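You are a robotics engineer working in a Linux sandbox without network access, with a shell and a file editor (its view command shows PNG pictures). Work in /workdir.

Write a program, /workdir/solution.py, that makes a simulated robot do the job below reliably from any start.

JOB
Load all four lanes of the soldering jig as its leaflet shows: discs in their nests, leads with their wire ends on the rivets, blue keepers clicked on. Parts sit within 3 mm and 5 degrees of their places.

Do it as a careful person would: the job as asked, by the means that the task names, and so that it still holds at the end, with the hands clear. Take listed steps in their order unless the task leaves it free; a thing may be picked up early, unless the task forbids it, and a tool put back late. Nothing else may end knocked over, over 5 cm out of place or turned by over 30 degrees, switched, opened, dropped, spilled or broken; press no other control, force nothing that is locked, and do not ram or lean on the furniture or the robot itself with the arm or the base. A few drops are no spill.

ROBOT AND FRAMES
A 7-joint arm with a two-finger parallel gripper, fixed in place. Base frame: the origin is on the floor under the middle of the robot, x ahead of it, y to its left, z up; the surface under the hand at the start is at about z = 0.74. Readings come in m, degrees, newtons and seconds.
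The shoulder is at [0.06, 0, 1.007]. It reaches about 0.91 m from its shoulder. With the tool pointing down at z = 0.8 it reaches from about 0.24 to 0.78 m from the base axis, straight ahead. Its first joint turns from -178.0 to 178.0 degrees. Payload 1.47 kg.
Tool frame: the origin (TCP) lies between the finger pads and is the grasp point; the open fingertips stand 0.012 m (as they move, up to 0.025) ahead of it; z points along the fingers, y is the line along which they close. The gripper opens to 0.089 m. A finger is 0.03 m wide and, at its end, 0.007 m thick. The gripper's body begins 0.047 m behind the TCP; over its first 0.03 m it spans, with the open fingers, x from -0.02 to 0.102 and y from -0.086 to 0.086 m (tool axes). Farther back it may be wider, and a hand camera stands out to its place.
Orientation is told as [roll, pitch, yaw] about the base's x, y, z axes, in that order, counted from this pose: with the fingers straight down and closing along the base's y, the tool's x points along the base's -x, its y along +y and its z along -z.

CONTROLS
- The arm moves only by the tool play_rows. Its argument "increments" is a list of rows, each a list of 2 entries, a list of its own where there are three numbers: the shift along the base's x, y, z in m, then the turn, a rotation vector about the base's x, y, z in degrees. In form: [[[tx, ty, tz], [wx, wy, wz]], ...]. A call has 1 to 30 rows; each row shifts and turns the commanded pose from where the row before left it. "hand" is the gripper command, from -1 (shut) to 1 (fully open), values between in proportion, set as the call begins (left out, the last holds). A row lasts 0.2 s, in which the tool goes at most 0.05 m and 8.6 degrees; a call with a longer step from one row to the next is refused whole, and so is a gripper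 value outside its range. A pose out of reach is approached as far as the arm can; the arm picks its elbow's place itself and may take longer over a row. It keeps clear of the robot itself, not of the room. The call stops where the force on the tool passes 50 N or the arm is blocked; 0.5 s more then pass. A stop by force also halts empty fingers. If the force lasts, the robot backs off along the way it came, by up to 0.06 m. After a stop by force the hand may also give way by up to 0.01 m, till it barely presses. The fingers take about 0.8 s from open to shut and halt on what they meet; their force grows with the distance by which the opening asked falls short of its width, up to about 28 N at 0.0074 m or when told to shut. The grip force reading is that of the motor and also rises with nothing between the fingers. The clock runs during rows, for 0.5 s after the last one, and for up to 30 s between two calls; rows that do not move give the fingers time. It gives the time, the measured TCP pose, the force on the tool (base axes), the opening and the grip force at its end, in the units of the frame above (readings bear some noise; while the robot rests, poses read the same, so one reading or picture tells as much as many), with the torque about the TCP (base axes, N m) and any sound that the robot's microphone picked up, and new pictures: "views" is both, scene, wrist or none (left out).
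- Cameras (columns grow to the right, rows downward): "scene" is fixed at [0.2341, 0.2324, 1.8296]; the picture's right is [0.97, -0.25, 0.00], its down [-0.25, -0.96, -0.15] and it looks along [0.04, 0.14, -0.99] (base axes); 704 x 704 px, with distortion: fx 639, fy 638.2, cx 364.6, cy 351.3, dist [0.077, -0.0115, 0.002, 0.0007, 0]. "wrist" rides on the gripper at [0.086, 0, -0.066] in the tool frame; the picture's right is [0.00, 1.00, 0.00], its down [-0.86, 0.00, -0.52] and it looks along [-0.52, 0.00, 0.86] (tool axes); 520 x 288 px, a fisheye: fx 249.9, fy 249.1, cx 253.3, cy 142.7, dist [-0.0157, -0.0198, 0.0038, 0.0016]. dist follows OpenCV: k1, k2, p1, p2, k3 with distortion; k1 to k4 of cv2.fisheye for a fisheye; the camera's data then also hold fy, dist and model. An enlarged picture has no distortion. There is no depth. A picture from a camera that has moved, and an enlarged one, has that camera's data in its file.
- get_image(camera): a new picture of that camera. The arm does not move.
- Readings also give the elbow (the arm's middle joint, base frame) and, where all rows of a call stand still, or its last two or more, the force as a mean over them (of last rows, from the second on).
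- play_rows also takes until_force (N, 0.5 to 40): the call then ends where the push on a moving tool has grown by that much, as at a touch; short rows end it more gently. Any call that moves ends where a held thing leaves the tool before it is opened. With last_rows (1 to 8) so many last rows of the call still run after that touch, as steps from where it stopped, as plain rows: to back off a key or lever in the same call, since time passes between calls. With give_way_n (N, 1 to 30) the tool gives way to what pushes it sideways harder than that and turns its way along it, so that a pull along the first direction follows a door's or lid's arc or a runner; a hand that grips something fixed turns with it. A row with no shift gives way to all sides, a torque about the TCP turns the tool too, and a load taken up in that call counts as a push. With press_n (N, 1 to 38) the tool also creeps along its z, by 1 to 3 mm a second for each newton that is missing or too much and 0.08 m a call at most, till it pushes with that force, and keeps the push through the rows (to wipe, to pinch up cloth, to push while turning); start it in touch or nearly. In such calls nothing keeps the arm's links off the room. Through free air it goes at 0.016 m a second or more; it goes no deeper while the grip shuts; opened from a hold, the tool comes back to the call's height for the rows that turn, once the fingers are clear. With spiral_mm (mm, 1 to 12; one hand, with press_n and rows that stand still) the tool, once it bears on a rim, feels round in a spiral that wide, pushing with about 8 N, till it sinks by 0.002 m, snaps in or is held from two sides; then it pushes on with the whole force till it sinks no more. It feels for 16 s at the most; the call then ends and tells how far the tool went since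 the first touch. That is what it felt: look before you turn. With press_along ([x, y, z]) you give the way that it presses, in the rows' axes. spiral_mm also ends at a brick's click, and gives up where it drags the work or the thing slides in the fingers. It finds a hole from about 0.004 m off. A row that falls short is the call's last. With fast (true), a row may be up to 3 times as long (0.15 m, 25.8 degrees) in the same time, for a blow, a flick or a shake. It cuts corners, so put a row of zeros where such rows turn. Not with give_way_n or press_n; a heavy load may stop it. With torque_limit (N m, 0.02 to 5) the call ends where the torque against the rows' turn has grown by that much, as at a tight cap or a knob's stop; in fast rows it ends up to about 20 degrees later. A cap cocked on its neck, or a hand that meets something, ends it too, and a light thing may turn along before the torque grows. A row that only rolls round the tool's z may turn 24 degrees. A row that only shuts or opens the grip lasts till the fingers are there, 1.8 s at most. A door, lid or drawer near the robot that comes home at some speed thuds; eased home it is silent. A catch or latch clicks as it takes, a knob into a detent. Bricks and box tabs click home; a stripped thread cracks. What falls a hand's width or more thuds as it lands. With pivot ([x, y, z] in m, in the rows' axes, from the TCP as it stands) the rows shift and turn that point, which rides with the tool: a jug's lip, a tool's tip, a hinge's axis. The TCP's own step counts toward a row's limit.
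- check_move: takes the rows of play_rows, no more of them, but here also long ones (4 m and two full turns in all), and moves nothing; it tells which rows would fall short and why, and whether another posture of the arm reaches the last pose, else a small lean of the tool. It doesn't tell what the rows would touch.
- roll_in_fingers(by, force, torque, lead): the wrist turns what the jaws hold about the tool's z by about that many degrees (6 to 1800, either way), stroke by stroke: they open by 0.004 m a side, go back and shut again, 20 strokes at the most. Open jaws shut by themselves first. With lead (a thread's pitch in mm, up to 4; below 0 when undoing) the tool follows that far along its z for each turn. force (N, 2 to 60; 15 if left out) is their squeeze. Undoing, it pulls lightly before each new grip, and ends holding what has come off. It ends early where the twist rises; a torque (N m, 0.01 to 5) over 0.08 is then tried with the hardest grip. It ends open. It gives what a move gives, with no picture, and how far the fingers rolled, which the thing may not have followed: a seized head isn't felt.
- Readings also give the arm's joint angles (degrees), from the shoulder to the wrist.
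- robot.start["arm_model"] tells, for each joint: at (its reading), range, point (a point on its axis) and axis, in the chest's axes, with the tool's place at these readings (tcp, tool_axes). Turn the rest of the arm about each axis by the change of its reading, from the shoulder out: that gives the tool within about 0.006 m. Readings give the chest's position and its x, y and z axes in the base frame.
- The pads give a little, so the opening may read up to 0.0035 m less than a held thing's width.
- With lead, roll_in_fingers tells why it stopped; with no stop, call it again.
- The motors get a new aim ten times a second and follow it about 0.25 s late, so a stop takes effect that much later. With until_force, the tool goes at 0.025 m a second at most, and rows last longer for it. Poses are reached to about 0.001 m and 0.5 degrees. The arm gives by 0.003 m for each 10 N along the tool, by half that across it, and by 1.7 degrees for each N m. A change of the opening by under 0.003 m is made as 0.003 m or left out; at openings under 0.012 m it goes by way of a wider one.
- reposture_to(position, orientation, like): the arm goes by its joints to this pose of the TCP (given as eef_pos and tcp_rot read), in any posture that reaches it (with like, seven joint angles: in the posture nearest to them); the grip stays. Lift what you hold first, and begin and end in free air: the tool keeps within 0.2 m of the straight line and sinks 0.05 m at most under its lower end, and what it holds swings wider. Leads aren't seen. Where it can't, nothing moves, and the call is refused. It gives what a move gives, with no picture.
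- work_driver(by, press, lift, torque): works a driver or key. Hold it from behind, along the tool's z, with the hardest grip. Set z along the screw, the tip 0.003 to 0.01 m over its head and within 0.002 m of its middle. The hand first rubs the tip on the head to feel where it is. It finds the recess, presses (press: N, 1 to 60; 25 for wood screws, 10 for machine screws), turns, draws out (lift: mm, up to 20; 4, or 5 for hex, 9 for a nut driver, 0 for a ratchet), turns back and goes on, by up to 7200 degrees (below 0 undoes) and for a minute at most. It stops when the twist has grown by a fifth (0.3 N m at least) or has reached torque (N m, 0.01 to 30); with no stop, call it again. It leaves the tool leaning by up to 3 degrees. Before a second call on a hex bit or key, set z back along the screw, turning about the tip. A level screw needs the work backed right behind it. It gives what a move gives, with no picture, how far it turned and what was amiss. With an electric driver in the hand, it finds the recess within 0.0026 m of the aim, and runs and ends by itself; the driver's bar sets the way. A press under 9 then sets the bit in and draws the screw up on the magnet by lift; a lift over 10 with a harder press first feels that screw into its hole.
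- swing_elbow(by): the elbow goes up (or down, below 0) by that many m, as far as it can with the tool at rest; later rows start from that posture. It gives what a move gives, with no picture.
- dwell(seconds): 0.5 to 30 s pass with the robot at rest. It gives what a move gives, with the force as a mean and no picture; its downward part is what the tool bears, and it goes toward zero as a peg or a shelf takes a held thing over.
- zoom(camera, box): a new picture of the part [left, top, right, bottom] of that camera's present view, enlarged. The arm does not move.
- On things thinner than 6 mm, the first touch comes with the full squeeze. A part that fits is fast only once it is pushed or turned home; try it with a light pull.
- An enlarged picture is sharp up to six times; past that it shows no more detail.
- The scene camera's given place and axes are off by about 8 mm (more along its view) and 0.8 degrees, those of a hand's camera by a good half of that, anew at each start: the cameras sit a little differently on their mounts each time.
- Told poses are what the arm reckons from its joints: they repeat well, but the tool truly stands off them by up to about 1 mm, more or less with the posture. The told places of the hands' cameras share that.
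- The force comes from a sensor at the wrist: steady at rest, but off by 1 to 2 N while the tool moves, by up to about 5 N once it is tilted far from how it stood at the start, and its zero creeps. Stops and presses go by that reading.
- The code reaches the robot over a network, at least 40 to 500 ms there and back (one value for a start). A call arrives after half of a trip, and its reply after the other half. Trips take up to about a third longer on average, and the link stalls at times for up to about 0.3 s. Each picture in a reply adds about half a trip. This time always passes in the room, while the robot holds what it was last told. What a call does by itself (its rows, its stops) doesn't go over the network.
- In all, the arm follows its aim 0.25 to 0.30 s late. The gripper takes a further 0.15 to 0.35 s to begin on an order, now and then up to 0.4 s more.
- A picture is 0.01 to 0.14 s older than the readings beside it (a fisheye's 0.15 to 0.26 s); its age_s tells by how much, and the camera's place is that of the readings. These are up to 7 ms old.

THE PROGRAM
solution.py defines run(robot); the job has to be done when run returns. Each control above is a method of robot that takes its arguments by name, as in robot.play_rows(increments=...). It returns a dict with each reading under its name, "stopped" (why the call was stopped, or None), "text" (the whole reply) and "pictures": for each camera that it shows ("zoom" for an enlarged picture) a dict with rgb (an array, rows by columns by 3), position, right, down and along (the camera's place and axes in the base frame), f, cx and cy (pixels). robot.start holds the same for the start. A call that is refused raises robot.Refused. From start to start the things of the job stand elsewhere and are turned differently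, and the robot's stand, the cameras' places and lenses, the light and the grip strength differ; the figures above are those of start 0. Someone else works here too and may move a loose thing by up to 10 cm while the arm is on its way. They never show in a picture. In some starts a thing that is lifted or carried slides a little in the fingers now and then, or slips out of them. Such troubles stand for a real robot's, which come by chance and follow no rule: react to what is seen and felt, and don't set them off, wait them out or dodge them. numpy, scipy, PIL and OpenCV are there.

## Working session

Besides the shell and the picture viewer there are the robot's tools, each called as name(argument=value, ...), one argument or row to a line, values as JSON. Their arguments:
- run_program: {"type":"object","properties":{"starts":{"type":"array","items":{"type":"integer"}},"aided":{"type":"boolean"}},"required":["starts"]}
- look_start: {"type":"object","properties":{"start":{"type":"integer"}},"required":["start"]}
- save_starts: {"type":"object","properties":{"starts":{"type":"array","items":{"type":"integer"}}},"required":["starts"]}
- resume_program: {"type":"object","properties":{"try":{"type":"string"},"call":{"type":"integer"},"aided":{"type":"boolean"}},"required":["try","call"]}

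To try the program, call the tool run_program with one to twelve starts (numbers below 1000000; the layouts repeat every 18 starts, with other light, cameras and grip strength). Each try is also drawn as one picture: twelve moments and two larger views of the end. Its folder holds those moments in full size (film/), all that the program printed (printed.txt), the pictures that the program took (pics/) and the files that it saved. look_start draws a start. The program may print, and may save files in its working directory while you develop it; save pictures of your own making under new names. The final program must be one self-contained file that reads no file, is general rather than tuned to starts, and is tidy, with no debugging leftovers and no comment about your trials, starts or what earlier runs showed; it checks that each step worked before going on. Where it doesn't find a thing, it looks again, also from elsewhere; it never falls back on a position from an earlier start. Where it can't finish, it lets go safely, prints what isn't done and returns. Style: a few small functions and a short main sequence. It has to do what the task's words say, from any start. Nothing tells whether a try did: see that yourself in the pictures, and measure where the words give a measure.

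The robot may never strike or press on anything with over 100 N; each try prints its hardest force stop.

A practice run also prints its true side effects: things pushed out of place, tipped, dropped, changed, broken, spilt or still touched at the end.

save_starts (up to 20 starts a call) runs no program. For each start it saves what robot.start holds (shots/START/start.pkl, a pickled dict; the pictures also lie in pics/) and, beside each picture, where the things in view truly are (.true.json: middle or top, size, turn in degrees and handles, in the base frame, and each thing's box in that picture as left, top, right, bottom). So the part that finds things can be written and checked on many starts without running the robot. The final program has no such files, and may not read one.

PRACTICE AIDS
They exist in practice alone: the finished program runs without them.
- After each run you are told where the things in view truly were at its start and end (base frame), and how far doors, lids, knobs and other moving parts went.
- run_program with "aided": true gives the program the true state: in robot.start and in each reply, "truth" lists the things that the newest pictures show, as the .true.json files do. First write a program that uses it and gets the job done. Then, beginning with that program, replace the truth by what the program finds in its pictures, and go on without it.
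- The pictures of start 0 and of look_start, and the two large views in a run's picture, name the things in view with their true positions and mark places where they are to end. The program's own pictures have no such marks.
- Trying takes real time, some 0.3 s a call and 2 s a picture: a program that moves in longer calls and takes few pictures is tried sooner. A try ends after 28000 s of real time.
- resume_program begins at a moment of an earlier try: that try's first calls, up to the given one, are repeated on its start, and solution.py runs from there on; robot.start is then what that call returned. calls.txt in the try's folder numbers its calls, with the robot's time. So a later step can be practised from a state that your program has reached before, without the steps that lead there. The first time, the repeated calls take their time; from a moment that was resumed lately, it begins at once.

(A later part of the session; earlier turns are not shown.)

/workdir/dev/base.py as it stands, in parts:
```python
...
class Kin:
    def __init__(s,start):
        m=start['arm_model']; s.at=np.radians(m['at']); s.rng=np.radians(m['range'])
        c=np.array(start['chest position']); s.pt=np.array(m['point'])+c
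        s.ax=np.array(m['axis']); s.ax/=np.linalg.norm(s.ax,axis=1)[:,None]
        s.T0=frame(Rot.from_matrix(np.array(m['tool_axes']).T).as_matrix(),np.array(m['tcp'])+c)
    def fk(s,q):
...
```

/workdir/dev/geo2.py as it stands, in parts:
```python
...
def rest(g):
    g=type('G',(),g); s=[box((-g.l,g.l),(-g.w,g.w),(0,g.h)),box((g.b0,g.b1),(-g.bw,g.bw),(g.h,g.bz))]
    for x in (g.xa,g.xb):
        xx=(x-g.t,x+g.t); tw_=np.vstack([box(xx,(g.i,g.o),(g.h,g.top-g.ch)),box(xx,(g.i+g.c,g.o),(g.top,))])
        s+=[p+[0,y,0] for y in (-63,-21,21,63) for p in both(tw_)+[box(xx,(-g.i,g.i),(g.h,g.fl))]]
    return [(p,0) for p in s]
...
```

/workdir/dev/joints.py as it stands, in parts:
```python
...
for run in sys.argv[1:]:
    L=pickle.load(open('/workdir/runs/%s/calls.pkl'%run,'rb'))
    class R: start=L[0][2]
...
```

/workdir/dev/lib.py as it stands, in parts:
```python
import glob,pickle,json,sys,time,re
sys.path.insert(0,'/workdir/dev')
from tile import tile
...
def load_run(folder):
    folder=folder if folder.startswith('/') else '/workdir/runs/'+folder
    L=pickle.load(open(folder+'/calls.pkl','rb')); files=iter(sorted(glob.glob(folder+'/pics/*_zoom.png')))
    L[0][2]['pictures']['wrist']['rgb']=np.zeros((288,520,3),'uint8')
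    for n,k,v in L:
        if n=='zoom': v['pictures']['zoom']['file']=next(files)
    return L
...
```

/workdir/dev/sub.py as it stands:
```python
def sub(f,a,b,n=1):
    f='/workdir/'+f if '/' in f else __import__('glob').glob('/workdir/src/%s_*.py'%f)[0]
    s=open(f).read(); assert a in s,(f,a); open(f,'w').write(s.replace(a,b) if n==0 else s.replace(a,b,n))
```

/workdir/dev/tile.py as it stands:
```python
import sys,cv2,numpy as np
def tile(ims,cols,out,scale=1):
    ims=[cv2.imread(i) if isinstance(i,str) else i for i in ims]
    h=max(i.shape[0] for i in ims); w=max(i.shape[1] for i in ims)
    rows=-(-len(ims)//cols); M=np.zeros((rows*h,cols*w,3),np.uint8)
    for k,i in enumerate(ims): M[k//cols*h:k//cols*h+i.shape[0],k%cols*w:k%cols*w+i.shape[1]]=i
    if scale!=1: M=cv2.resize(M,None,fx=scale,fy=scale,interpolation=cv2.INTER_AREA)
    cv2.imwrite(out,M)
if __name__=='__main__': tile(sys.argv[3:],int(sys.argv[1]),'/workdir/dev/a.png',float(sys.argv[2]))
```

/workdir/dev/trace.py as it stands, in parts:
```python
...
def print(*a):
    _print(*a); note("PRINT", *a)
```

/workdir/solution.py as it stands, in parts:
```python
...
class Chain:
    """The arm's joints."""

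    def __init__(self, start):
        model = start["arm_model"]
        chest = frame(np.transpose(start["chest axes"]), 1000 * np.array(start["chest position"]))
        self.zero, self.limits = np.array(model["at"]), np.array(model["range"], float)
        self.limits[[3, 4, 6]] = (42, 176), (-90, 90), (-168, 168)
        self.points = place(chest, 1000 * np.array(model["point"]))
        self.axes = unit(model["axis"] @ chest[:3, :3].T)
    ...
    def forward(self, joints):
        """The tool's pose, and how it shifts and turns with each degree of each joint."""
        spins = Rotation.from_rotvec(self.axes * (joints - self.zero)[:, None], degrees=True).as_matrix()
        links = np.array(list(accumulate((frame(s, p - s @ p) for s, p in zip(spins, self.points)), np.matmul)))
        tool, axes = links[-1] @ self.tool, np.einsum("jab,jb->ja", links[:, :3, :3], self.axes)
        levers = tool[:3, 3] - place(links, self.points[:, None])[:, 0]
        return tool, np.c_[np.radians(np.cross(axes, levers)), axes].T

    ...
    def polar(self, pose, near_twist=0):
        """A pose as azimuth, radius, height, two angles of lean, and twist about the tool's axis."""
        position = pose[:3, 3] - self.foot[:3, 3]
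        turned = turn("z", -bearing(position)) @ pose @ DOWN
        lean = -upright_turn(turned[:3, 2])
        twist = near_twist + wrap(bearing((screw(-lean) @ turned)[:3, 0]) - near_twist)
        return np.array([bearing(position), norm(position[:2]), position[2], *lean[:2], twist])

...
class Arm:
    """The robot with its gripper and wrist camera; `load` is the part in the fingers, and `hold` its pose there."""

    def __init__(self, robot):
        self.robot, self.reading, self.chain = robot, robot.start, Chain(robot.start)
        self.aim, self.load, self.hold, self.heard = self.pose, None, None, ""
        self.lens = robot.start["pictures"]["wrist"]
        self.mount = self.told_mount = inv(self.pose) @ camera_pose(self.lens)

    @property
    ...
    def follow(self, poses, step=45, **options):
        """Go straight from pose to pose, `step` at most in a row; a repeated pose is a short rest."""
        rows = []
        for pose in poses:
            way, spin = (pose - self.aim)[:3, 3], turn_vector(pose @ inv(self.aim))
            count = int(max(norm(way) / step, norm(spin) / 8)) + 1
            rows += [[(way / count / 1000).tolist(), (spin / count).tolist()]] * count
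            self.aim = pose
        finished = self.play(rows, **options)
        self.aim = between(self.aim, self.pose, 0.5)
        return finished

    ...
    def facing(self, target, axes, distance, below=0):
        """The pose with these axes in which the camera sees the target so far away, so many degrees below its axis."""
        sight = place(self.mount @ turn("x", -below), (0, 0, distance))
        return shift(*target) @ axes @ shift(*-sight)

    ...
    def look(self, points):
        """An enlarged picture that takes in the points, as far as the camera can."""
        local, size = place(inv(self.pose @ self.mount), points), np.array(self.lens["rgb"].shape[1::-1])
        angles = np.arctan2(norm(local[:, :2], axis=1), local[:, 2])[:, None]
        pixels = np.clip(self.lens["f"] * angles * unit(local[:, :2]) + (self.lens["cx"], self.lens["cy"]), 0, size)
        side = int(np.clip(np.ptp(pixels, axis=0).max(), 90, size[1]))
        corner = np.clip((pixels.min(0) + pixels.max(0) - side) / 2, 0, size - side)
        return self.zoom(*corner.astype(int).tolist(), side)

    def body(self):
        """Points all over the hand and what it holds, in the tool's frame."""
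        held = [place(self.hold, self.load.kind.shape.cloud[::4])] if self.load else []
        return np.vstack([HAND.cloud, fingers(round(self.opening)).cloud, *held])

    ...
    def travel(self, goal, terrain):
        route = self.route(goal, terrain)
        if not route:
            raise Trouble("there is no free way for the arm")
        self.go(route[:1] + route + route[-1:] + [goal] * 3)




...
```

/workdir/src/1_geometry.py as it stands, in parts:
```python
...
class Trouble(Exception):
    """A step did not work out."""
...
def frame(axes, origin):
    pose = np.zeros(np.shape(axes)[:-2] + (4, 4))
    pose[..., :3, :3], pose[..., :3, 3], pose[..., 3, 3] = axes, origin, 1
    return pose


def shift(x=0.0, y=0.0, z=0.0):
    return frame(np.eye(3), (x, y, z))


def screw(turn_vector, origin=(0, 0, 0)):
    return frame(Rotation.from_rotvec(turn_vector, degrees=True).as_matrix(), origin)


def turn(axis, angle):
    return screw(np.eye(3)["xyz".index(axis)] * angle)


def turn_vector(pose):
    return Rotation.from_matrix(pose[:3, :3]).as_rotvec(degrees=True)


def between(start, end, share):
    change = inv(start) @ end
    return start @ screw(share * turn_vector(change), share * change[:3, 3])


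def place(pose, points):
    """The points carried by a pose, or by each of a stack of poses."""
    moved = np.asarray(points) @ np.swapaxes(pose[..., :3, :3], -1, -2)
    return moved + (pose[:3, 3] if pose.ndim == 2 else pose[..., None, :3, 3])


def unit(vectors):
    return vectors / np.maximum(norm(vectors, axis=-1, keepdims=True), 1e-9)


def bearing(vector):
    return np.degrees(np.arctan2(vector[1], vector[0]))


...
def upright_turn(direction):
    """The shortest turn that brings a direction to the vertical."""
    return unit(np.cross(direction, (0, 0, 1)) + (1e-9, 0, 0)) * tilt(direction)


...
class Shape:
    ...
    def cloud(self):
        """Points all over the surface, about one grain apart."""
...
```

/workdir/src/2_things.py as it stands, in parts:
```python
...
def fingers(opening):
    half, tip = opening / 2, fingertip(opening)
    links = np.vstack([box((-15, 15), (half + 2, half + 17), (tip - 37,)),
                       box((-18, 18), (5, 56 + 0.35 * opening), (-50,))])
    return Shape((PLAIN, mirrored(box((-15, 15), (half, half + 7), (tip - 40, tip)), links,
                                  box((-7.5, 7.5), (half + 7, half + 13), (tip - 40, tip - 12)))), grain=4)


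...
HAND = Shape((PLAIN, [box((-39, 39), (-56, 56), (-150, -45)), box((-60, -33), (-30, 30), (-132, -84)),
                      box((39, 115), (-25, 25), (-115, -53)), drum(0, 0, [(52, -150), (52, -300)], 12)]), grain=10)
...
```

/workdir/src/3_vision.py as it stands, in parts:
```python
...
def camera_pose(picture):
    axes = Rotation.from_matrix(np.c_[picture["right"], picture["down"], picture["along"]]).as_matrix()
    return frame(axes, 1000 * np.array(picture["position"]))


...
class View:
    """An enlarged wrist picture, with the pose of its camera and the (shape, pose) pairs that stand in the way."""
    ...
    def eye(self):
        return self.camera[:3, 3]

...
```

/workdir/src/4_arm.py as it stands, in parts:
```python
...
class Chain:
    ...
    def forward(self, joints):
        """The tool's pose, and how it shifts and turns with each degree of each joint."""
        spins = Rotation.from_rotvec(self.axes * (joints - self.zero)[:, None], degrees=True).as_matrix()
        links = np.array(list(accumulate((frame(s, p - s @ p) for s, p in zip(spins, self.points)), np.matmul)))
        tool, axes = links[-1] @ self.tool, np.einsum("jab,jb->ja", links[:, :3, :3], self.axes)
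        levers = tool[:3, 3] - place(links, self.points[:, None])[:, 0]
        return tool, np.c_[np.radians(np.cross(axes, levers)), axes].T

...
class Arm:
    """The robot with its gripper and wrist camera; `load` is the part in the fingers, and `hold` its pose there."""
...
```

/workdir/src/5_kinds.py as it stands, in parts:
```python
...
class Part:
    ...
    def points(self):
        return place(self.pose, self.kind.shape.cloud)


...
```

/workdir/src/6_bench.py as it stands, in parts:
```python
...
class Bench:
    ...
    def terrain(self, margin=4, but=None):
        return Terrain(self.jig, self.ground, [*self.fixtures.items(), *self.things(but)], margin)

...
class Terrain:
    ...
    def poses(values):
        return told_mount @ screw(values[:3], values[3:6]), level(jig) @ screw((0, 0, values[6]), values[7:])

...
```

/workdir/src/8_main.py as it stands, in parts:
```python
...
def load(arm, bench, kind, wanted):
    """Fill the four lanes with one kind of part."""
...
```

run_program(
  starts=[7],
)

```text
start 7: the program ran to its end; ended at 58 s after 20 calls; force stops 0; side effects: none; picture: runs/015_start7/film.png
truly, at the start (base frame, m): black holder disc middle [0.564, -0.187, 0.751], turned -140.0 degrees; straight holder lead middle [0.378, 0.248, 0.766], turned -89.0 degrees; black holder disc middle [0.687, -0.281, 0.751], turned -55.0 degrees; straight holder lead middle [0.379, 0.206, 0.766], turned -89.0 degrees; black holder disc middle [0.379, -0.318, 0.751], turned -35.0 degrees; straight holder lead middle [0.38, 0.164, 0.766], turned -89.0 degrees; black holder disc middle [0.455, -0.287, 0.751], turned -143.0 degrees; straight holder lead middle [0.371, 0.0, 0.757], turned -23.0 degrees; blue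 keeper middle [0.462, -0.215, 0.747], turned 158.0 degrees; blue keeper middle [0.243, -0.239, 0.747], turned 69.0 degrees; blue keeper middle [0.53, -0.256, 0.747], turned 111.0 degrees; blue keeper middle [0.373, -0.235, 0.747], turned -135.0 degrees; leaflet middle [0.746, 0.041, 0.873], turned -89.0 degrees; lead rest middle [0.344, 0.184, 0.754], turned -89.0 degrees
truly, at the end (base frame, m): black holder disc middle [0.564, -0.187, 0.751], turned -140.0 degrees; straight holder lead middle [0.378, 0.248, 0.766], turned -89.0 degrees; black holder disc middle [0.687, -0.281, 0.751], turned -55.0 degrees; straight holder lead middle [0.379, 0.206, 0.766], turned -89.0 degrees; black holder disc middle [0.379, -0.318, 0.751], turned -35.0 degrees; straight holder lead middle [0.38, 0.164, 0.766], turned -89.0 degrees; black holder disc middle [0.455, -0.287, 0.751], turned -143.0 degrees; straight holder lead middle [0.371, 0.0, 0.757], turned -23.0 degrees; blue keeper middle [0.462, -0.215, 0.747], turned 158.0 degrees; blue keeper middle [0.243, -0.239, 0.747], turned 69.0 degrees; blue keeper middle [0.53, -0.256, 0.747], turned 111.0 degrees; blue keeper middle [0.373, -0.235, 0.747], turned -135.0 degrees; lead rest middle [0.344, 0.184, 0.754], turned -89.0 degrees; leaflet middle [0.746, 0.041, 0.873], turned -89.0 degrees
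start  t  4.7 [ 24 -47   5 132 -10  69  30] [ 26 -47   4 132 -11  70  31] [0. 0. 0.] False
rows   t  9.7 [ 30 -10 -55 111  -8  75 -91] [-29  -5   0 111   0  75 -97] [ 0.2 -0.2  0.2] False
0.5 is not a number from -0.4 to 0.4
rows   t 18.3 [ 30  21 -69  99  21  74 135] [-29   9   0 100   0  70 150] [-0.5 -0.5  0.1] False
0.5 is not a number from -0.4 to 0.4
rows   t 28.0 [  65  -14  -68  130 -151    8  138] [  1  -2  -1 151   0 -30   0] [-0.4  0.   0.5] False
0.5 is not a number from -0.4 to 0.4
rows   t 32.0 [ 104  -41 -100   88  -41   84    1] [-20  16   0  91   0  72 -24] [0.2 0.6 0.3] False
0.5 is not a number from -0.4 to 0.4
rows   t 36.8 [ 69 -30 -63 127  -1  68  91] [  0 -11  -3 126  25  73  68] [-0.4 -0.5 -0.4] False
0.5 is not a number from -0.4 to 0.4
time_s: 36.8
eef_pos: [0.4531, 0.0684, 0.9991]
tcp_rot: [-0.1, -25.3, 99.8]
ft_force: [-0.1, 0.3, -0.1]
ft_torque: [-0.03, -0.01, 0.0]
width: 0.089
grasp_force: 0.1
joint angles: [69.4, -30.1, -62.8, 126.9, -1.3, 67.8, 90.7]
elbow: [0.0589, -0.1348, 1.2719]
joints allow a turn about the tool's z of:
repost t 39.3 [ 25 -47   4 133 -10  69  30] [ 26 -47   4 133 -11  69  31] [ 0.6 -0.  -0.1] False
repost t 42.7 [-26  -5  -3 111   0  74 -97] [-29  -5   0 111   0  74 -97] [-0.  -0.7 -0.3] False
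repost t 48.5 [-27  10  -2 100   0  71 150] [-29  10   0 100   0  71 150] [ 0.1  0.2 -0.5] False
repost t 52.4 [-17  -2  17 151   0 -31   0] [ -6  -2   6 151   1 -31  -1] [-0.4  0.3  0.6] False
repost t 55.4 [-22  17   2  90  -1  73 -24] [-20  17   0  90   0  73 -24] [ 0.3 -0.2  0.6] False
repost t 58.1 [ -2 -11  -1 125  25  74  68] [  0 -11  -3 125  25  74  68] [-0.3  0.5  0. ] False
time_s: 58.1
eef_pos: [0.4536, 0.07, 1.0]
tcp_rot: [0.1, -25.0, 100.2]
ft_force: [0.2, -0.1, 0.0]
ft_torque: [0.01, 0.03, 0.02]
width: 0.089
grasp_force: 0.1
joint angles: [-2.4, -11.1, -0.8, 125.2, 25.1, 73.8, 67.9]
elbow: [0.055, -0.0001, 1.305]
chest position: [0.0, -0.0, 1.007]
chest axes: [[1.0
```

```bash
cd /workdir && cat > dev/j2.py <<'E'
import sys; sys.path.insert(0,'/workdir/dev')
from lib import *
for run in sys.argv[1:]:
    L=pickle.load(open('/workdir/runs/%s/calls.pkl'%run,'rb'))
    class R: start=L[0][2]
    R.start['pictures']['wrist']['rgb']=np.zeros((288,520,3),'uint8')
    a=Arm(R); E=[]; T=set()
    for i,(n,k,v) in enumerate(L):
        if 'joint angles' in v:
            a.reading=v; E.append((a.chain.forward(np.array(v['joint angles']))[0]-a.pose)[:3,3])
            for l in v.get('text','').split('\n'):
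                if not re.match(r'(time_s|eef_pos|tcp_rot|ft_|width|grasp_f|joint|elbow|chest)',l): T.add(re.sub(r'[-\d.]+','#',l)[:230])
    print(run,np.abs(E).max(0),np.std(E,0))
for t in sorted(T): print(t)
E
python3 dev/j2.py 014_start7 014_start11 014_start17 014_start14; grep -l "left the tool" runs/*/log.txt | while read f; do echo $f $(grep -c "left the tool\|held thing" $f) $(grep -c picked $f); done; for f in runs/01[34]*/log.txt; do echo $f $(grep -c picked $f); done
```

```text
014_start7 [0.9  1.21 0.88] [0.3  0.34 0.27]
014_start11 [1.21 1.21 1.  ] [0.33 0.31 0.31]
014_start17 [0.96 0.85 0.93] [0.36 0.28 0.38]
014_start14 [0.99 0.89 0.97] [0.32 0.33 0.32]
heard: pop
heard: snap
mean force: [#, #, #]
out of reach, approached as far as the arm can: row # (row #: joint # at its end (# is at the shoulder); short by # m and # degrees)
out of reach, approached as far as the arm can: row # (row #: joint #, # at its end (# is at the shoulder); short by # m and # degrees)
out of reach, approached as far as the arm can: row # (row #: the arm would meet the robot's body; short by # m and # degrees)
stopped in row #: it sank and bears again, or is held from two sides; the commanded pose is now the measured one
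stopped in row #: the force on the tool changed by as much as was asked; the commanded pose now lies on the row's line, as far along as the tool got
stopped in row #: the held thing left the tool; the commanded pose is now the measured one
the tool went since the first touch: [#, #, #]
runs/013_start14/log.txt 1 27
runs/014_start14/log.txt 6 24
runs/013_start14/log.txt 27
runs/013_start7/log.txt 27
runs/014_start11/log.txt 13
runs/014_start14/log.txt 24
runs/014_start17/log.txt 4
runs/014_start7/log.txt 22
```

```bash
cd /workdir && cp -r src dev/src_old && cat > src/4_arm.py <<'E'
# ---------------------------------------------------------------- the arm

DOWN = turn("x", 180)  # the tool pointing down, its camera towards +x
FULL_OPENING = 89


class Chain:
    """The arm's joints."""

    def __init__(self, start):
        model = start["arm_model"]
        chest = frame(np.transpose(start["chest axes"]), 1000 * np.array(start["chest position"]))
        self.zero, self.limits = np.array(model["at"]), np.array(model["range"], float)
        self.limits[[3, 4, 6]] = (42, 176), (-90, 90), (-165, 165)
        self.points = place(chest, 1000 * np.array(model["point"]))
        self.axes = unit(model["axis"] @ chest[:3, :3].T)
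        axes = Rotation.from_matrix(np.transpose(model["tool_axes"])).as_matrix()
        self.tool = chest @ frame(axes, 1000 * np.array(model["tcp"]))
        self.foot = shift(*self.points[0, :2])

    def forward(self, joints):
        """The tool's pose, and how it shifts and turns with each degree of each joint."""
        spins = Rotation.from_rotvec(self.axes * (joints - self.zero)[:, None], degrees=True).as_matrix()
        links = np.array(list(accumulate((frame(s, p - s @ p) for s, p in zip(spins, self.points)), np.matmul)))
        tool, axes = links[-1] @ self.tool, np.einsum("jab,jb->ja", links[:, :3, :3], self.axes)
        levers = tool[:3, 3] - place(links, self.points[:, None])[:, 0]
        return tool, np.c_[np.radians(np.cross(axes, levers)), axes].T

    def solve(self, pose, joints=None):
        """Joint angles for a pose, near the given ones or else comfortable with the elbow up; None if there are none."""
        azimuth, *_, twist = self.polar(pose)
        weights, free = np.repeat([1, 5], 3), joints is not None
        joints = joints if free else np.array([azimuth, 15, 0, 85, 0, 60, -twist])
        for _ in range(25):
            tool, slopes = self.forward(joints)
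            miss = weights * np.r_[(pose - tool)[:3, 3], turn_vector(pose @ inv(tool))]
            if norm(miss) < 0.5:
                return joints if free or abs(joints[2]) < 30 else None
            slopes = weights[:, None] * slopes * (joints[:, None] != self.limits).all(1)
            step = slopes.T @ np.linalg.solve(slopes @ slopes.T + 0.02 * np.eye(6), miss)
            joints = joints + step * min(1, 25 / abs(step).max())
            joints = joints if free else np.clip(joints, *self.limits.T)
        return None

    def sweep(self, first, last):
        """The tool's poses as the joints go evenly from the first angles to the last."""
        return [self.forward(joints)[0] for joints in np.linspace(first, last, int(norm(last - first) / 7) + 2)[1:]]

    def polar(self, pose):
        """A pose as azimuth, radius, height, two angles of lean, and twist about the tool's axis."""
        position = pose[:3, 3] - self.foot[:3, 3]
        turned = turn("z", -bearing(position)) @ pose @ DOWN
        lean = -upright_turn(turned[:3, 2])
        twist = bearing((screw(-lean) @ turned)[:3, 0])
        return np.array([bearing(position), norm(position[:2]), position[2], *lean[:2], twist])

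    def unpolar(self, values):
        azimuth, radius, height, *lean, twist = values
        return self.foot @ turn("z", azimuth) @ screw((*lean, 0), (radius, 0, height)) @ turn("z", twist) @ DOWN


class Arm:
    """The robot with its gripper and wrist camera; `load` is the part in the fingers, and `hold` its pose there."""

    def __init__(self, robot):
        self.robot, self.reading, self.chain = robot, robot.start, Chain(robot.start)
        self.aim, self.load, self.hold, self.heard = self.pose, None, None, ""
        self.lens = robot.start["pictures"]["wrist"]
        self.mount = self.told_mount = inv(self.pose) @ camera_pose(self.lens)

    @property
    def pose(self):
        axes = Rotation.from_euler("xyz", self.reading["tcp_rot"], degrees=True).as_matrix()
        return frame(axes, 1000 * np.array(self.reading["eef_pos"])) @ turn("y", 180)

    @property
    def opening(self):
        return 1000 * self.reading["width"]

    def arrived(self, aim, reading):
        """Take in the reply to a move; tells whether the tool got to its aim."""
        self.reading = reading
        self.heard += str(reading.get("heard", ""))
        there = not reading["stopped"] and max(apart(aim, self.pose)) < 3.5
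        self.aim = between(aim, self.pose, 0.5) if there else self.pose
        return there

    def follow(self, poses, step=45, **options):
        """Go straight from pose to pose, `step` at most in a row; a repeated pose is a short rest."""
        way = []
        for start, end in zip([self.aim, *poses], poses):
            count = int(max(np.divide(apart(start, end), (step, 8)))) + 1
            way += [between(start, end, (k + 1) / count) for k in range(count)]
        for stretch in (way[first:first + 30] for first in range(0, len(way), 30)):
            rows = [[((end - start)[:3, 3] / 1000).tolist(), turn_vector(end @ inv(start)).tolist()]
                    for start, end in zip([self.aim, *stretch], stretch)]
            if not self.arrived(stretch[-1], self.robot.play_rows(increments=rows, **options)):
                return False
        return True

    def go(self, poses, **options):
        if not self.follow(poses, **options):
            raise Trouble(f"the arm was stopped ({self.reading['stopped'] or 'out of reach'})")

    def wait(self, count=1, **options):
        self.follow([self.aim] * count, **options)

    def grip(self, opening):
        self.wait(hand=float(np.clip(2 * opening / FULL_OPENING - 1, -1, 1)))

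    def reposture(self, pose):
        """Go by the joints to a pose, in a comfortable posture; tells whether the tool got there."""
        angles = Rotation.from_matrix((pose @ turn("y", 180))[:3, :3]).as_euler("xyz", degrees=True)
        try:
            reading = self.robot.reposture_to(position=(pose[:3, 3] / 1000).tolist(), orientation=angles.tolist(),
                                              like=self.chain.solve(pose).tolist())
        except self.robot.Refused:
            return False
        return self.arrived(pose, reading)

    def facing(self, target, axes, distance, below=0):
        """The pose with these axes in which the camera sees the target so far away, so many degrees below its axis."""
        sight = place(self.mount @ turn("x", -below), (0, 0, distance))
        return shift(*target) @ axes @ shift(*-sight)

    def zoom(self, left, top, side):
        picture = self.robot.zoom(camera="wrist", box=[left, top, left + side, top + side])["pictures"]["zoom"]
        return View(picture, camera_pose(picture) @ inv(self.told_mount), self.mount, self.opening)

    def look(self, points):
        """An enlarged picture that takes in the points, as far as the camera can."""
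        local, size = place(inv(self.pose @ self.mount), points), np.array(self.lens["rgb"].shape[1::-1])
        angles = np.arctan2(norm(local[:, :2], axis=1), local[:, 2])[:, None]
        pixels = np.clip(self.lens["f"] * angles * unit(local[:, :2]) + (self.lens["cx"], self.lens["cy"]), 0, size)
        side = int(np.clip(np.ptp(pixels, axis=0).max(), 90, size[1]))
        corner = np.clip((pixels.min(0) + pixels.max(0) - side) / 2, 0, size - side)
        return self.zoom(*corner.astype(int).tolist(), side)

    def body(self):
        """Points all over the hand and what it holds, in the tool's frame."""
        held = [place(self.hold, self.load.kind.shape.cloud[::4])] if self.load else []
        return np.vstack([HAND.cloud, fingers(round(self.opening)).cloud, *held])

    def route(self, goal, terrain):
        """A free way up, across and down to the goal, as legs of poses: a low one, or else one drawn in or higher."""
        chain, body, ends = self.chain, self.body(), (self.aim, goal)
        if chain.solve(goal) is None:
            return None
        for height, radius in product((64, 85, 120, 320), (2000, 560, 490, 420)):
            high = [shift(z=max(terrain.table + height - place(pose, body)[:, 2].min(), 0)) @ pose for pose in ends]
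            polars = [chain.polar(pose) for pose in high]
            corners = [chain.unpolar([a, radius, *rest]) for a, r, *rest in polars if r > radius] + high[1:]
            joints = [chain.solve(high[0], np.array(self.reading["joint angles"])), *map(chain.solve, corners)]
            if all(angles is not None for angles in joints):
                legs = [chain.sweep(a, b)[:-1] + [corner] for a, b, corner in zip(joints, joints[1:], corners)]
                if all(terrain.gap(place(pose, body)) > 2 for leg in legs for pose in leg):
                    return [high[:1], *legs]
        return None

    def travel(self, goal, terrain):
        """Go to the goal by the joints, which keeps the posture comfortable; a load goes by gentle rows if it can."""
        for gently in (self.load is not None, False):
            legs = self.route(goal, terrain)
            if not legs:
                raise Trouble("there is no free way for the arm")
            if gently:
                there = self.follow(legs[0] + sum(legs, []) + legs[-1][-1:])
            else:
                if max(apart(self.aim, legs[0][0])) > 1:
                    self.follow(legs[0])
                there = all(self.reposture(leg[-1]) or not self.reading["stopped"] and self.follow(leg)
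                            for leg in legs[1:])
            if there:
                return self.go([goal] * 3)
            if self.reading["stopped"]:
                break
        raise Trouble(f"the arm was stopped ({self.reading['stopped'] or 'out of reach'})")


E
python3 - <<'E'
exec(open('/workdir/dev/sub.py').read())
sub('1','''def place(pose, points):''','''def apart(one, other):
    """The distance and the angle between two poses."""
    return norm((one - other)[:3, 3]), norm(turn_vector(inv(one) @ other))


def place(pose, points):''')
E
cat dev/p1.py; cat dev/v6.py | head -40
```

```text
exec(open('/workdir/dev/lib.py').read())
def desc(m,a,b):
    t=m.part.pose@m.grasp.pose; g=m.goal@m.grasp.pose
    return '%s%d c%.1f o%d lane %s pick %s put %s at %s tilt %d'%(m.part.kind.name,b.parts.index(m.part),m.grasp.cost,m.opening-m.grasp.width,m.lane,a.chain.polar(t).round().astype(int)[[1,3,4,5]],a.chain.polar(g).round().astype(int)[[1,3,4,5]],(inv(b.jig)@m.settled)[:2,3].astype(int),tilt(m.settled[:3,2]))
def dry(a,b,verbose=True):
    seq=''
    for kind in (DISC,LEAD,KEEPER):
        for i in range(10):
            if not b.empty_lanes(kind) or not b.loose(kind): break
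            t=time.time()
            try: m=plan(a,b,kind,b.loose())
            except Trouble as e: print('   FAIL',e); break
            if verbose or (m.grasp.cost>1 ) or (m.lane is None and kind is not KEEPER) or time.time()-t>5: print('   %.1fs'%(time.time()-t),desc(m,a,b))
            m.part.pose,m.part.lane=m.settled,m.lane
            seq+=m.part.kind.name[0].upper() if m.lane else m.part.kind.name[0]
    print('  ',seq)
if __name__=='__main__':
  for n in map(int,sys.argv[2:]):
    print(n); dry(*bench_of(n),sys.argv[1]=='v')
exec(open('/workdir/dev/lib.py').read())
C=pickle.load(open('/workdir/dev/cal.pkl','rb'))
def compare(bench,T):
    out=[]
    for t in T:
        kind={'black holder disc':DISC,'straight holder lead':LEAD,'blue keeper':KEEPER}.get(t['name'])
        if not kind: continue
        c=1000*np.array(t['centre']); P=[p for p in bench.parts if p.kind is kind]
        if not P: out.append(kind.name[0]+' none'); continue
        mid={DISC:(3.3,0,10.5),LEAD:(112.5,0,0),KEEPER:(0,0,10.4)}[kind]
        p=min(P,key=lambda p:norm(place(p.pose,mid)-c)); e=place(p.pose,mid)-c
        yaw=bearing(p.pose[:3,0])-180 if kind is DISC else bearing(p.pose[:3,0])-90 if kind is LEAD else bearing(p.pose[:3,2])+90
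        out.append('%s %d,%d,%d/%d/%d'%(kind.name[0],*e.round(),round(wrap(yaw-t['yaw'])),tilt(p.pose[:3,2])))
    return ' | '.join(sorted(out))
if __name__=='__main__':
  ims=[]
  for n in map(int,sys.argv[1:]):
    m,j=C[n]; a,V=views_of(load_run(f'011_start{n}'),m); V=list(V.values())[4:8]; b=Bench(j,a.chain.foot); t=time.time()
    for pair in (V[:2],V[2:]):
        seen=refine(JIG,pair,j,(0.15, 0.15, 0.3, 2, 2, 1))
        for v in pair: v.camera=j@inv(seen)@v.camera
    take_stock(b,V); print(n,'%.1fs'%(time.time()-t),compare(b,truth(n))); print('     ',['%.2f'%likeness(p.kind.shape,V,p.pose) for p in b.parts], (inv(j)@b.fixtures[LEAFLET])[:2,3], REST in b.fixtures and b.fixtures[REST][:2,3])
    h=b.terrain(1).heights; im=cv2.applyColorMap(np.uint8(np.clip(h*3+30,0,255)*(h>=0)),cv2.COLORMAP_TURBO); ims.append(np.rot90(im[::-1][60:1060,200:900][::-1],1)[:,::-1].copy())
  tile(ims,4,'/workdir/dev/a.png',.48)
```

```bash
cd /workdir && for r in 013_start7 013_start14 014_start7 014_start11 014_start14; do echo == $r; awk '/MOVE/{k=$3} k=="lead"' runs/$r/log.txt | grep -E "MOVE|steady|seat|call" | sed 's/\. / /g; s/\.\]/]/g; s/-0 /0 /g; s/  */ /g; s/\[ /[/g; s/ \]/]/g; s/play_rows.*force on the tool //; s/ None$//' | cut -c1-130 | awk '/MOVE/{print substr($0,1,95); next} {print}' | head -32; done
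```

```text
== 013_start7
 321.8 MOVE lead c0.1 o14 lane -78 pick [377 4 -3 -40] put [331 0 0 22] from [-205 291 26] to [
 339.8 call 150 changed by as much as was asked; the commanded pose now lies on the row's line, as far along as the tool got
 347.9 seat [2.8 0.1 11.2] [10.7 2.6 -0.4]
 415.1 MOVE lead c0.1 o14 lane -26 pick [351 5 -3 -34] put [315 0 0 13] from [-205 249 25] to [
 432.5 call 189 changed by as much as was asked; the commanded pose now lies on the row's line, as far along as the tool got
 440.7 seat [2 -0.1 10.7] [11.6 2.6 -0.2]
 474.4 MOVE lead c0.1 o14 lane 26 pick [331 -5 3 -29] put [308 0 0 4] from [-204 207 25] to [-1
 491.6 call 216 changed by as much as was asked; the commanded pose now lies on the row's line, as far along as the tool got
 499.9 seat [-0.1 0.5 0.5] [6.2 0.2 -0.2]
 531.4 MOVE lead c0.3 o14 lane 78 pick [301 3 3 14] put [294 0 0 -6] from [-186 -26 40] to [-18
 547.2 call 243 changed by as much as was asked; the commanded pose now lies on the row's line, as far along as the tool got
 555.5 seat [-0.7 0 10.8] [8.8 2.6 -0.5]
 586.9 MOVE lead c0.8 o14 lane -26 pick [322 13 1 4] put [330 0 0 13] from [-186 26 28] to [-18
 602.9 call 270 changed by as much as was asked; the commanded pose now lies on the row's line, as far along as the tool got
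 611.2 seat [-2.3 0.2 10.9] [-7.9 2.6 -0.1]
 642.1 MOVE lead c0.3 o14 lane 26 pick [322 8 6 23] put [293 0 0 4] from [-182 -78 41] to [-185
 658.3 call 297 changed by as much as was asked; the commanded pose now lies on the row's line, as far along as the tool got
 666.5 seat [-2.8 0.2 11.2] [-10.1 2.4 0]
 698.8 MOVE lead c0.4 o14 lane -78 pick [306 -10 2 3] put [331 0 0 22] from [-187 25 41] to [-1
 715.5 call 324 changed by as much as was asked; the commanded pose now lies on the row's line, as far along as the tool got
 723.8 seat [-0.4 0.3 0.1] [8.9 0.1 -0.3]
 756.4 MOVE lead c0.3 o14 lane 26 pick [299 -3 2 14] put [293 0 0 4] from [-187 -25 40] to [-18
 771.7 call 351 changed by as much as was asked; the commanded pose now lies on the row's line, as far along as the tool got
 779.9 seat [-1.4 0.1 10.4] [8.5 2.5 -0.3]
 812.2 MOVE lead c0.4 o14 lane -26 pick [310 -2 3 -6] put [315 0 0 13] from [-185 77 41] to [-1
 836.6 seat [-0.9 0.6 -0.3] [7.4 -0.2 -0.2]
 867.3 MOVE lead c0.4 o14 lane 78 pick [328 -8 -2 12] put [324 0 0 -6] from [-186 -25 29] to [-
 883.5 call 405 changed by as much as was asked; the commanded pose now lies on the row's line, as far along as the tool got
 891.7 seat [-0.4 -0.3 11.6] [-8.8 2.7 0.4]
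 925.2 MOVE lead c0.4 o14 lane -26 pick [308 -11 2 3] put [315 0 0 13] from [-185 25 41] to [-1
 940.8 call 432 changed by as much as was asked; the commanded pose now lies on the row's line, as far along as the tool got
 949.0 seat [-1.4 -0.2 11] [9.7 2.4 -0.4]
== 013_start14
 321.4 MOVE lead c0.8 o14 lane -78 pick [509 2 -4 -30] put [441 0 0 4] from [-185 213 10] to [-
 343.5 seat [8.9 0 8.3] [-4.6 7.6 0.4]
 375.8 MOVE lead c0.1 o14 lane -26 pick [552 2 -1 -38] put [426 0 0 -3] from [-176 294 26] to [
 390.3 call 193 changed by as much as was asked; the commanded pose now lies on the row's line, as far along as the tool got
 397.6 seat [1.9 -0.2 11.2] [9.8 2.5 -0.4]
 426.7 MOVE lead c0.1 o14 lane 26 pick [485 0 0 -26] put [431 0 0 -10] from [-175 168 26] to [-
 441.2 call 220 changed by as much as was asked; the commanded pose now lies on the row's line, as far along as the tool got
 448.3 seat [-0.4 0.3 0.7] [7.1 0.2 0]
 477.6 MOVE lead c0.3 o14 lane 78 pick [626 -6 9 -47] put [428 0 0 -17] from [-145 388 11] to [
 492.1 call 247 changed by as much as was asked; the commanded pose now lies on the row's line, as far along as the tool got
 499.2 seat [-7.4 0.1 11.5] [-3.8 2.6 -0.1]
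 526.6 MOVE lead c0.1 o14 lane -78 pick [436 6 3 4] put [426 0 0 4] from [-176 -78 41] to [-185
 539.6 call 274 changed by as much as was asked; the commanded pose now lies on the row's line, as far along as the tool got
 546.7 seat [1.1 0 10.4] [9.2 2.7 -0.2]
 575.4 MOVE lead c0.1 o14 lane 78 pick [436 -2 3 -17] put [443 0 0 -16] from [-192 78 40] to [-
 589.0 call 301 changed by as much as was asked; the commanded pose now lies on the row's line, as far along as the tool got
 596.1 seat [0.3 0.3 0.6] [2.4 0.3 0]
 601.2 MOVE lead c0.3 o14 lane 26 pick [416 0 0 -10] put [416 0 0 -10] from [-185 26 30] to [-1
 613.4 call 320 changed by as much as was asked; the commanded pose now lies on the row's line, as far along as the tool got
 620.5 seat [-1.1 0.2 12] [-3.5 2.6 0.1]
 648.2 MOVE lead c0.3 o14 lane -26 pick [412 -1 2 -3] put [411 0 0 -3] from [-184 -25 40] to [-
 661.1 call 347 changed by as much as was asked; the commanded pose now lies on the row's line, as far along as the tool got
 668.2 seat [-1.1 -0.6 -0.9] [-6.3 -0.2 0.1]
 693.0 MOVE lead c0.3 o14 lane -78 pick [413 -5 2 4] put [411 0 0 4] from [-183 -77 41] to [-18
 706.2 call 374 changed by as much as was asked; the commanded pose now lies on the row's line, as far along as the tool got
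 713.5 seat [1.4 0 11] [6.4 2.6 -0.2]
 740.3 MOVE lead c0.4 o14 lane -26 pick [424 1 0 -3] put [426 0 0 -3] from [-186 -26 29] to [-1
 753.7 call 401 changed by as much as was asked; the commanded pose now lies on the row's line, as far along as the tool got
 761.0 seat [3.3 -0.3 11.9] [-5 2.9 0.5]
 789.1 MOVE lead c0.4 o14 lane 26 pick [430 -7 4 -10] put [431 0 0 -10] from [-187 26 40] to [-
 802.1 call 428 changed by as much as was asked; the commanded pose now lies on the row's line, as far along as the tool got
 809.4 seat [2.9 0 12.2] [-8.9 3.1 0.5]
== 014_start7
 265.2 MOVE lead c3.2 o14 lane None pick [289 12 -1 84] put [505 6 -14 23] from [-147 -66 14] t
 280.0 steady [0 -0.6 0] [0 0 0] 0.70 slid [4 -0.6 1.3] [0 1.5 0] 0.77
 295.1 MOVE lead c0.1 o14 lane -78 pick [378 0 0 -40] put [331 0 0 22] from [-205 291 26] to [-
 309.1 steady [0 -0.8 0] [0 0 0.1] 0.48 slid [-0.3 -1.4 -1.2] [0 0.4 0.4] 0.60
 312.1 call 147 [0.3686, -0.1221, 0.8035] [0.2, 0.7, -0.8]
 320.2 seat [-1.1 0.4 -0.5] [0 0.2 -0.1]
 329.6 MOVE lead c0.1 o14 lane -26 pick [353 0 0 -35] put [315 0 0 13] from [-204 249 26] to [-
 342.9 steady [0 -1.1 0] [0 0 0.2] 0.54 slid [2.1 -1.9 -0.3] [0 0.9 0.6] 0.58
 346.6 call 166 [0.3677, -0.0712, 0.7901] [0.3, -0.3, -0.6]
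 354.8 seat [0.2 0.3 0.7] [0 0.3 0]
 363.4 MOVE lead c0.1 o14 lane 26 pick [330 0 0 -29] put [308 0 0 4] from [-204 207 26] to [-18
 375.9 steady [0 -1.2 0] [0 0 0.2] 0.51 slid [1.5 -1.3 -0.4] [0 0.8 0.3] 0.61
 379.0 call 185 [0.3656, -0.0184, 0.8025] [-0.1, 0.3, -0.9]
 387.2 seat [-0.4 -0.2 11.3] [0 2.6 -0.2]
 420.1 MOVE lead c0.3 o14 lane 78 pick [293 0 3 4] put [294 0 0 -6] from [-185 25 40] to [-185 
 432.5 steady [0 -1.3 0] [0 0 0.3] 0.58 slid [-1.3 -1.3 -1.4] [0 0.1 0.3] 0.63
 436.4 call 212 [0.3519, 0.0333, 0.7902] [0.2, -0.2, -0.9]
 444.6 seat [-1.2 0.7 -0.5] [0 0.1 -0.3]
 451.9 MOVE lead c0.1 o14 lane 26 pick [559 -1 1 21] put [308 0 0 4] from [-25 -245 11] to [-18
 464.3 steady [0 -0.9 0] [0 0 0.1] 0.51 slid [0.2 -1.1 -0.8] [0 0.3 0.2] 0.60
 468.1 call 231 [0.3678, -0.0193, 0.791] [-0.2, 0.5, -0.2]
 476.5 seat [-0.3 0.2 0.7] [0 0.2 0]
== 014_start11
 220.2 MOVE lead c0.1 o14 lane -78 pick [663 0 0 -60] put [426 0 0 -2] from [-105 364 26] to [-
 234.1 steady [0 -1.5 0] [0 0 0.4] 0.65 slid [0 -1 -0.9] [0 0.6 0.3] 0.67
 237.1 call 114 [0.3461, 0.3152, 0.8019] [0.7, 0.1, -0.1]
 245.0 seat [-1 -0.6 0.1] [0 -0.1 0]
 253.2 MOVE lead c0.1 o14 lane -26 pick [592 0 0 -56] put [431 0 0 -9] from [-132 284 26] to [-
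 265.6 steady [0 -1.2 0] [0 0 0.3] 0.63 slid [1.1 -1.3 -0.6] [0 0.3 0.4] 0.62
 268.6 call 133 [0.31, 0.3518, 0.8028] [0.7, -0.2, 0.2]
 276.5 seat [2.4 -0.3 11.5] [0 2.4 -0.2]
 308.9 MOVE lead c0.1 o14 lane 26 pick [627 0 0 -58] put [442 0 0 -16] from [-118 324 26] to [-
 322.4 steady [0 -0.9 0] [0 0 0.1] 0.60 slid [-0.4 -1 -0.8] [0 0.8 0.2] 0.58
 325.4 call 160 [0.2721, 0.3888, 0.8019] [0.9, -0.4, 0.1]
 333.3 seat [2.3 -0.3 11.8] [0 2.7 -0.2]
 364.2 MOVE lead c0.1 o14 lane 78 pick [525 0 2 -16] put [459 0 0 -22] from [-123 91 20] to [-1
 376.1 steady [0 -1.1 0] [0 0 0.2] 0.59 slid [1.5 -1.4 0.5] [0 0.9 0.3] 0.59
 379.8 call 187 [0.2364, 0.4253, 0.7901] [1.3, -0.5, 1.6]
 387.7 seat [0.5 0.7 1] [0 0.3 -0.3]
 393.6 MOVE lead c0.3 o14 lane -26 pick [419 0 3 -10] put [416 0 0 -10] from [-182 -26 41] to [
 404.3 steady [0 -1.3 0] [0 0 0.3] 0.55 slid [-3.9 -1.3 -0.1] [0 -0.3 0.3] 0.66
 407.5 call 206 [0.3017, 0.3441, 0.8016] [1.0, -0.1, 0.3]
 415.4 seat [4.1 -0.3 11.5] [0 2.6 -0.1]
 446.3 MOVE lead c0.3 o14 lane 26 pick [431 1 2 -17] put [428 0 0 -17] from [-182 25 41] to [-1
 457.8 steady [0 -1.2 0] [0 0 0.2] 0.49 slid [2.6 -1.4 0.5] [0 1.4 0.4] 0.52
 461.3 call 233 [0.2616, 0.377, 0.7917] [1.2, 0.1, 0.3]
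 469.2 seat [-1 0.3 0.4] [0 0.1 -0.1]
 474.9 MOVE lead c0.4 o14 lane -26 pick [434 0 2 -9] put [431 0 0 -9] from [-182 -25 40] to [-1
 485.8 steady [0 -1.1 0] [0 0 0.2] 0.62 slid [3.6 -0.8 0.6] [0 3.3 0.2] 0.64
 488.8 call 252 [0.3098, 0.3518, 0.8028] [1.0, -0.1, 0.1]
 496.7 seat [2.2 -0.3 11.3] [0 2.6 -0.2]
 526.1 MOVE lead c0.4 o14 lane -26 pick [449 0 2 -9] put [446 0 0 -9] from [-182 -26 41] to [-1
 537.8 steady [0 -0.6 0] [0 0 -0.1] 0.41 slid [3.3 -0.8 0.3] [0 0.1 0] 0.45
 541.4 call 279 [0.3199, 0.3619, 0.7927] [0.6, 0.0, 0.6]
 549.3 seat [-0.1 0.4 0.5] [0 0.2 -0.1]
== 014_start14
 252.1 MOVE lead c0.1 o14 lane -78 pick [503 0 0 -30] put [426 0 0 4] from [-176 208 25] to [-1
 264.0 steady [0 -0.7 0] [0 0 0.1] 0.55 slid [-1.6 -0.9 -0.4] [0 1.1 0.2] 0.54
 266.6 call 134 [0.382, 0.2785, 0.7993] [0.2, -0.5, -0.2]
 273.7 seat [1.3 -0.1 10.9] [0 2.7 -0.1]
 304.1 MOVE lead c0.1 o14 lane -26 pick [552 3 4 -37] put [426 0 0 -3] from [-176 292 26] to [-
 316.1 steady [0 -0.8 0] [0 0 0.4] 0.35 slid [0.3 -0.7 0.2] [0 -1.3 -0.1] 0.46
 319.2 call 161 [0.345, 0.3162, 0.7915] [0.1, -0.1, -0.4]
 326.5 seat [-0.2 -0.2 -0.1] [0.1 -0.2 0.2]
 333.0 MOVE lead c0.1 o14 lane 26 pick [484 0 0 -25] put [431 0 0 -10] from [-175 166 26] to [-
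 343.4 steady [0 -0.5 0] [0 0 0.1] 0.43 slid [-1.3 -0.7 -0.5] [0 0.8 0.2] 0.47
 346.6 call 180 [0.3089, 0.3519, 0.7901] [0.2, -0.2, 0.4]
 353.8 seat [-0.8 -0.1 -0.5] [0 0 -0.2]
 360.9 MOVE lead c0.1 o14 lane 78 pick [633 1 1 -46] put [443 0 0 -16] from [-146 389 10] to [-
 371.6 steady [0 -0.4 0] [0 0 -0] 0.39 slid [0.2 -0.3 1.2] [0 1.7 -0.1] 0.40
 374.7 call 199 [0.2711, 0.3887, 0.79] [-0.2, -0.4, 0.2]
 381.8 seat [-0.4 0.2 0.4] [0 0.1 0]
 387.4 MOVE lead c0.3 o14 lane -78 pick [412 0 2 4] put [411 0 0 4] from [-184 -77 40] to [-185
 396.9 steady [0 -0.7 0] [0 0 0.2] 0.54 slid [-1.7 -0.7 -0.3] [0 1 0.2] 0.59
 399.5 call 218 [0.3715, 0.2681, 0.7995] [0.1, -0.4, 0.0]
 406.6 seat [0.9 0 10.7] [0 2.6 0.2]
 435.2 MOVE lead c0.4 o14 lane -78 pick [428 -1 7 4] put [426 0 0 4] from [-185 -78 36] to [-18
 446.1 steady [0 -2.1 0] [0 0 0.9] 0.35 slid [0.4 -1.3 1.1] [0 0.1 -0.1] 0.36
 448.8 call 245 [0.3815, 0.2791, 0.7983] [0.0, -0.5, 0.7]
 456.1 seat [-12.7 0.3 -14.4] [0 -0.2 -0.1]
 484.6 MOVE lead c0.1 o14 lane -78 pick [424 0 0 4] put [426 0 0 4] from [-187 -77 29] to [-185
 495.1 steady [0 -0.4 0] [0 0 -0] 0.51 slid [1.9 -0.3 0.9] [0 3.6 -0.2] 0.50
 498.1 call 272 [0.3813, 0.2786, 0.7908] [0.4, -0.2, -0.2]
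 505.2 seat [0.5 0.6 0.6] [0 0.1 -0.2]
```

```bash
cd /workdir && python3 - <<'E'
exec(open('/workdir/dev/sub.py').read())
s=open('src/4_arm.py').read()
i=s.index('    def travel(')
s=s[:i]+'''    def travel(self, goal, terrain, gently=False):
        """Go to the goal by the joints, which keeps the posture comfortable, or gently by rows where they get there."""
        legs = self.route(goal, terrain)
        if not legs:
            raise Trouble("there is no free way for the arm")
        if gently:
            if not self.follow(legs[0] + sum(legs, []) + legs[-1][-1:] + [goal] * 3):
                self.travel(goal, terrain)
            return
        if max(apart(self.aim, legs[0][0])) > 1:
            self.follow(legs[0])
        for leg in legs[1:]:
            if not self.reposture(leg[-1]):
                self.go(leg)
        self.go([goal] * 3)


'''
open('src/4_arm.py','w').write(s)
sub('4','''    def arrived(self, aim, reading):
        """Take in the reply to a move; tells whether the tool got to its aim."""
        self.reading = reading
        self.heard += str(reading.get("heard", ""))
        there = not reading["stopped"] and max(apart(aim, self.pose)) < 3.5
        self.aim = between(aim, self.pose, 0.5) if there else self.pose
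        return there
''','''    def arrived(self, aim, reading, feeling=False):
        """Take in the reply to a move; tells whether the tool got to its aim. Only a move that feels may be stopped."""
        self.reading = reading
        self.heard += str(reading.get("heard", ""))
        there = not reading["stopped"] and max(apart(aim, self.pose)) < 3.5
        self.aim = between(aim, self.pose, 0.5) if there else self.pose
        if self.load and self.opening < 5:
            lost, self.load = self.load, None
            raise Trouble(f"the {lost.kind.name} slipped out of the fingers")
        if reading["stopped"] and not feeling:
            raise Trouble(f"the arm was stopped ({reading['stopped']})")
        return there
''')
sub('4','''self.robot.play_rows(increments=rows, **options)):''','''self.robot.play_rows(increments=rows, **options), bool(options)):''')
sub('4','''    def go(self, poses, **options):
        if not self.follow(poses, **options):
            raise Trouble(f"the arm was stopped ({self.reading['stopped'] or 'out of reach'})")
''','''    def go(self, poses, step=45):
        if not self.follow(poses, step):
            raise Trouble("the arm fell short of its aim")
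''')
E
grep -h -B1 -A3 "held thing" runs/014_start14/log.txt | cut -c1-200 | head -20; python3 - <<'E'
import pickle
L=pickle.load(open('/workdir/runs/014_start14/calls.pkl','rb'))
for i,(n,k,v) in enumerate(L):
    if 'left the tool' in str(v.get('stopped')):
        print(i,len(k['increments']),v['stopped'],v['width'],v['grasp_force'],v['time_s']-L[i-1][2].get('time_s',0),L[i+1][2].get('width'),v['eef_pos'],L[i-1][2].get('eef_pos'))
E
```

```text
 581.0  picked w 16.1 [ 0.1 -0.  -0.9] [-0.3 -0.1 -0.1]
 585.0   call 312 play_rows {} stopped in row 17: the held thing left t [0.523, 0.2965, 0.8371] [0.4, -0.6, 0.2] None
 585.0 PRINT Trying again: the arm was stopped (stopped in row 17: the held thing left the tool; the commanded pose is now the measured one).
 597.3 SURVEY #320 DDDDLLLLkkkk
 614.5  examine #324 [-1.4 -0.2  0. ] [  -0.     0.  -179.9] like 0.64
 614.5 MOVE keeper c0.0 o14 lane 78 pick [ 550    0    0 -134] put [538   0   0 -13] from [  -3 -184    0] to [ 0 77]
 628.7  picked w 16.1 [ 0.2 -0.   0.1] [-0.1 -0.1 -0.1]
 631.6   call 331 play_rows {} stopped in row 12: the held thing left t [0.4911, 0.3359, 0.8382] [0.3, -0.8, 0.3] None
 631.6 PRINT Trying again: the arm was stopped (stopped in row 12: the held thing left the tool; the commanded pose is now the measured one).
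 643.5 SURVEY #339 DDDDLLLLkkkk
 660.6  examine #343 [-1.6 -0.1  0. ] [-0.  -0.   0.3] like 0.57
 660.6 MOVE keeper c0.0 o14 lane 78 pick [575   0   0  83] put [538   0   0 -13] from [  35 -158    0] to [ 0 77]
--
 861.2  picked w 16.1 [ 0.2 -0.  -0.9] [-0.3  0.   0. ]
 863.0   call 442 play_rows {} stopped in row 7: the held thing left th [0.5324, 0.2334, 0.8372] [0.5, -0.2, 0.6] None
 863.0 PRINT Trying again: the arm was stopped (stopped in row 7: the held thing left the tool; the commanded pose is now the measured one).
 881.1 SURVEY #451 DDDDLLLLKKkk
 901.3  examine #456 [ 0.1  0.1 -0. ] [-0.  -0.  -0.1] like 0.63
 901.3 MOVE keeper c0.0 o14 lane -26 pick [ 528    0    0 -169] put [523   0   0  -2] from [ -40 -224    0] to [  0 -26]
312 30 stopped in row 17: the held thing left the tool; the commanded pose is now the measured one 0.0 22.0 4.0 0.0 [0.523, 0.2965, 0.8371] [0.5782, 0.1991, 0.7955]
331 30 stopped in row 12: the held thing left the tool; the commanded pose is now the measured one 0.0 22.7 2.8999999999999773 0.0 [0.4911, 0.3359, 0.8382] [0.5307, 0.2828, 0.7963]
442 30 stopped in row 7: the held thing left the tool; the commanded pose is now the measured one 0.0 22.8 1.7999999999999545 0.0 [0.5324, 0.2334, 0.8372] [0.5409, 0.2144, 0.7957]
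```

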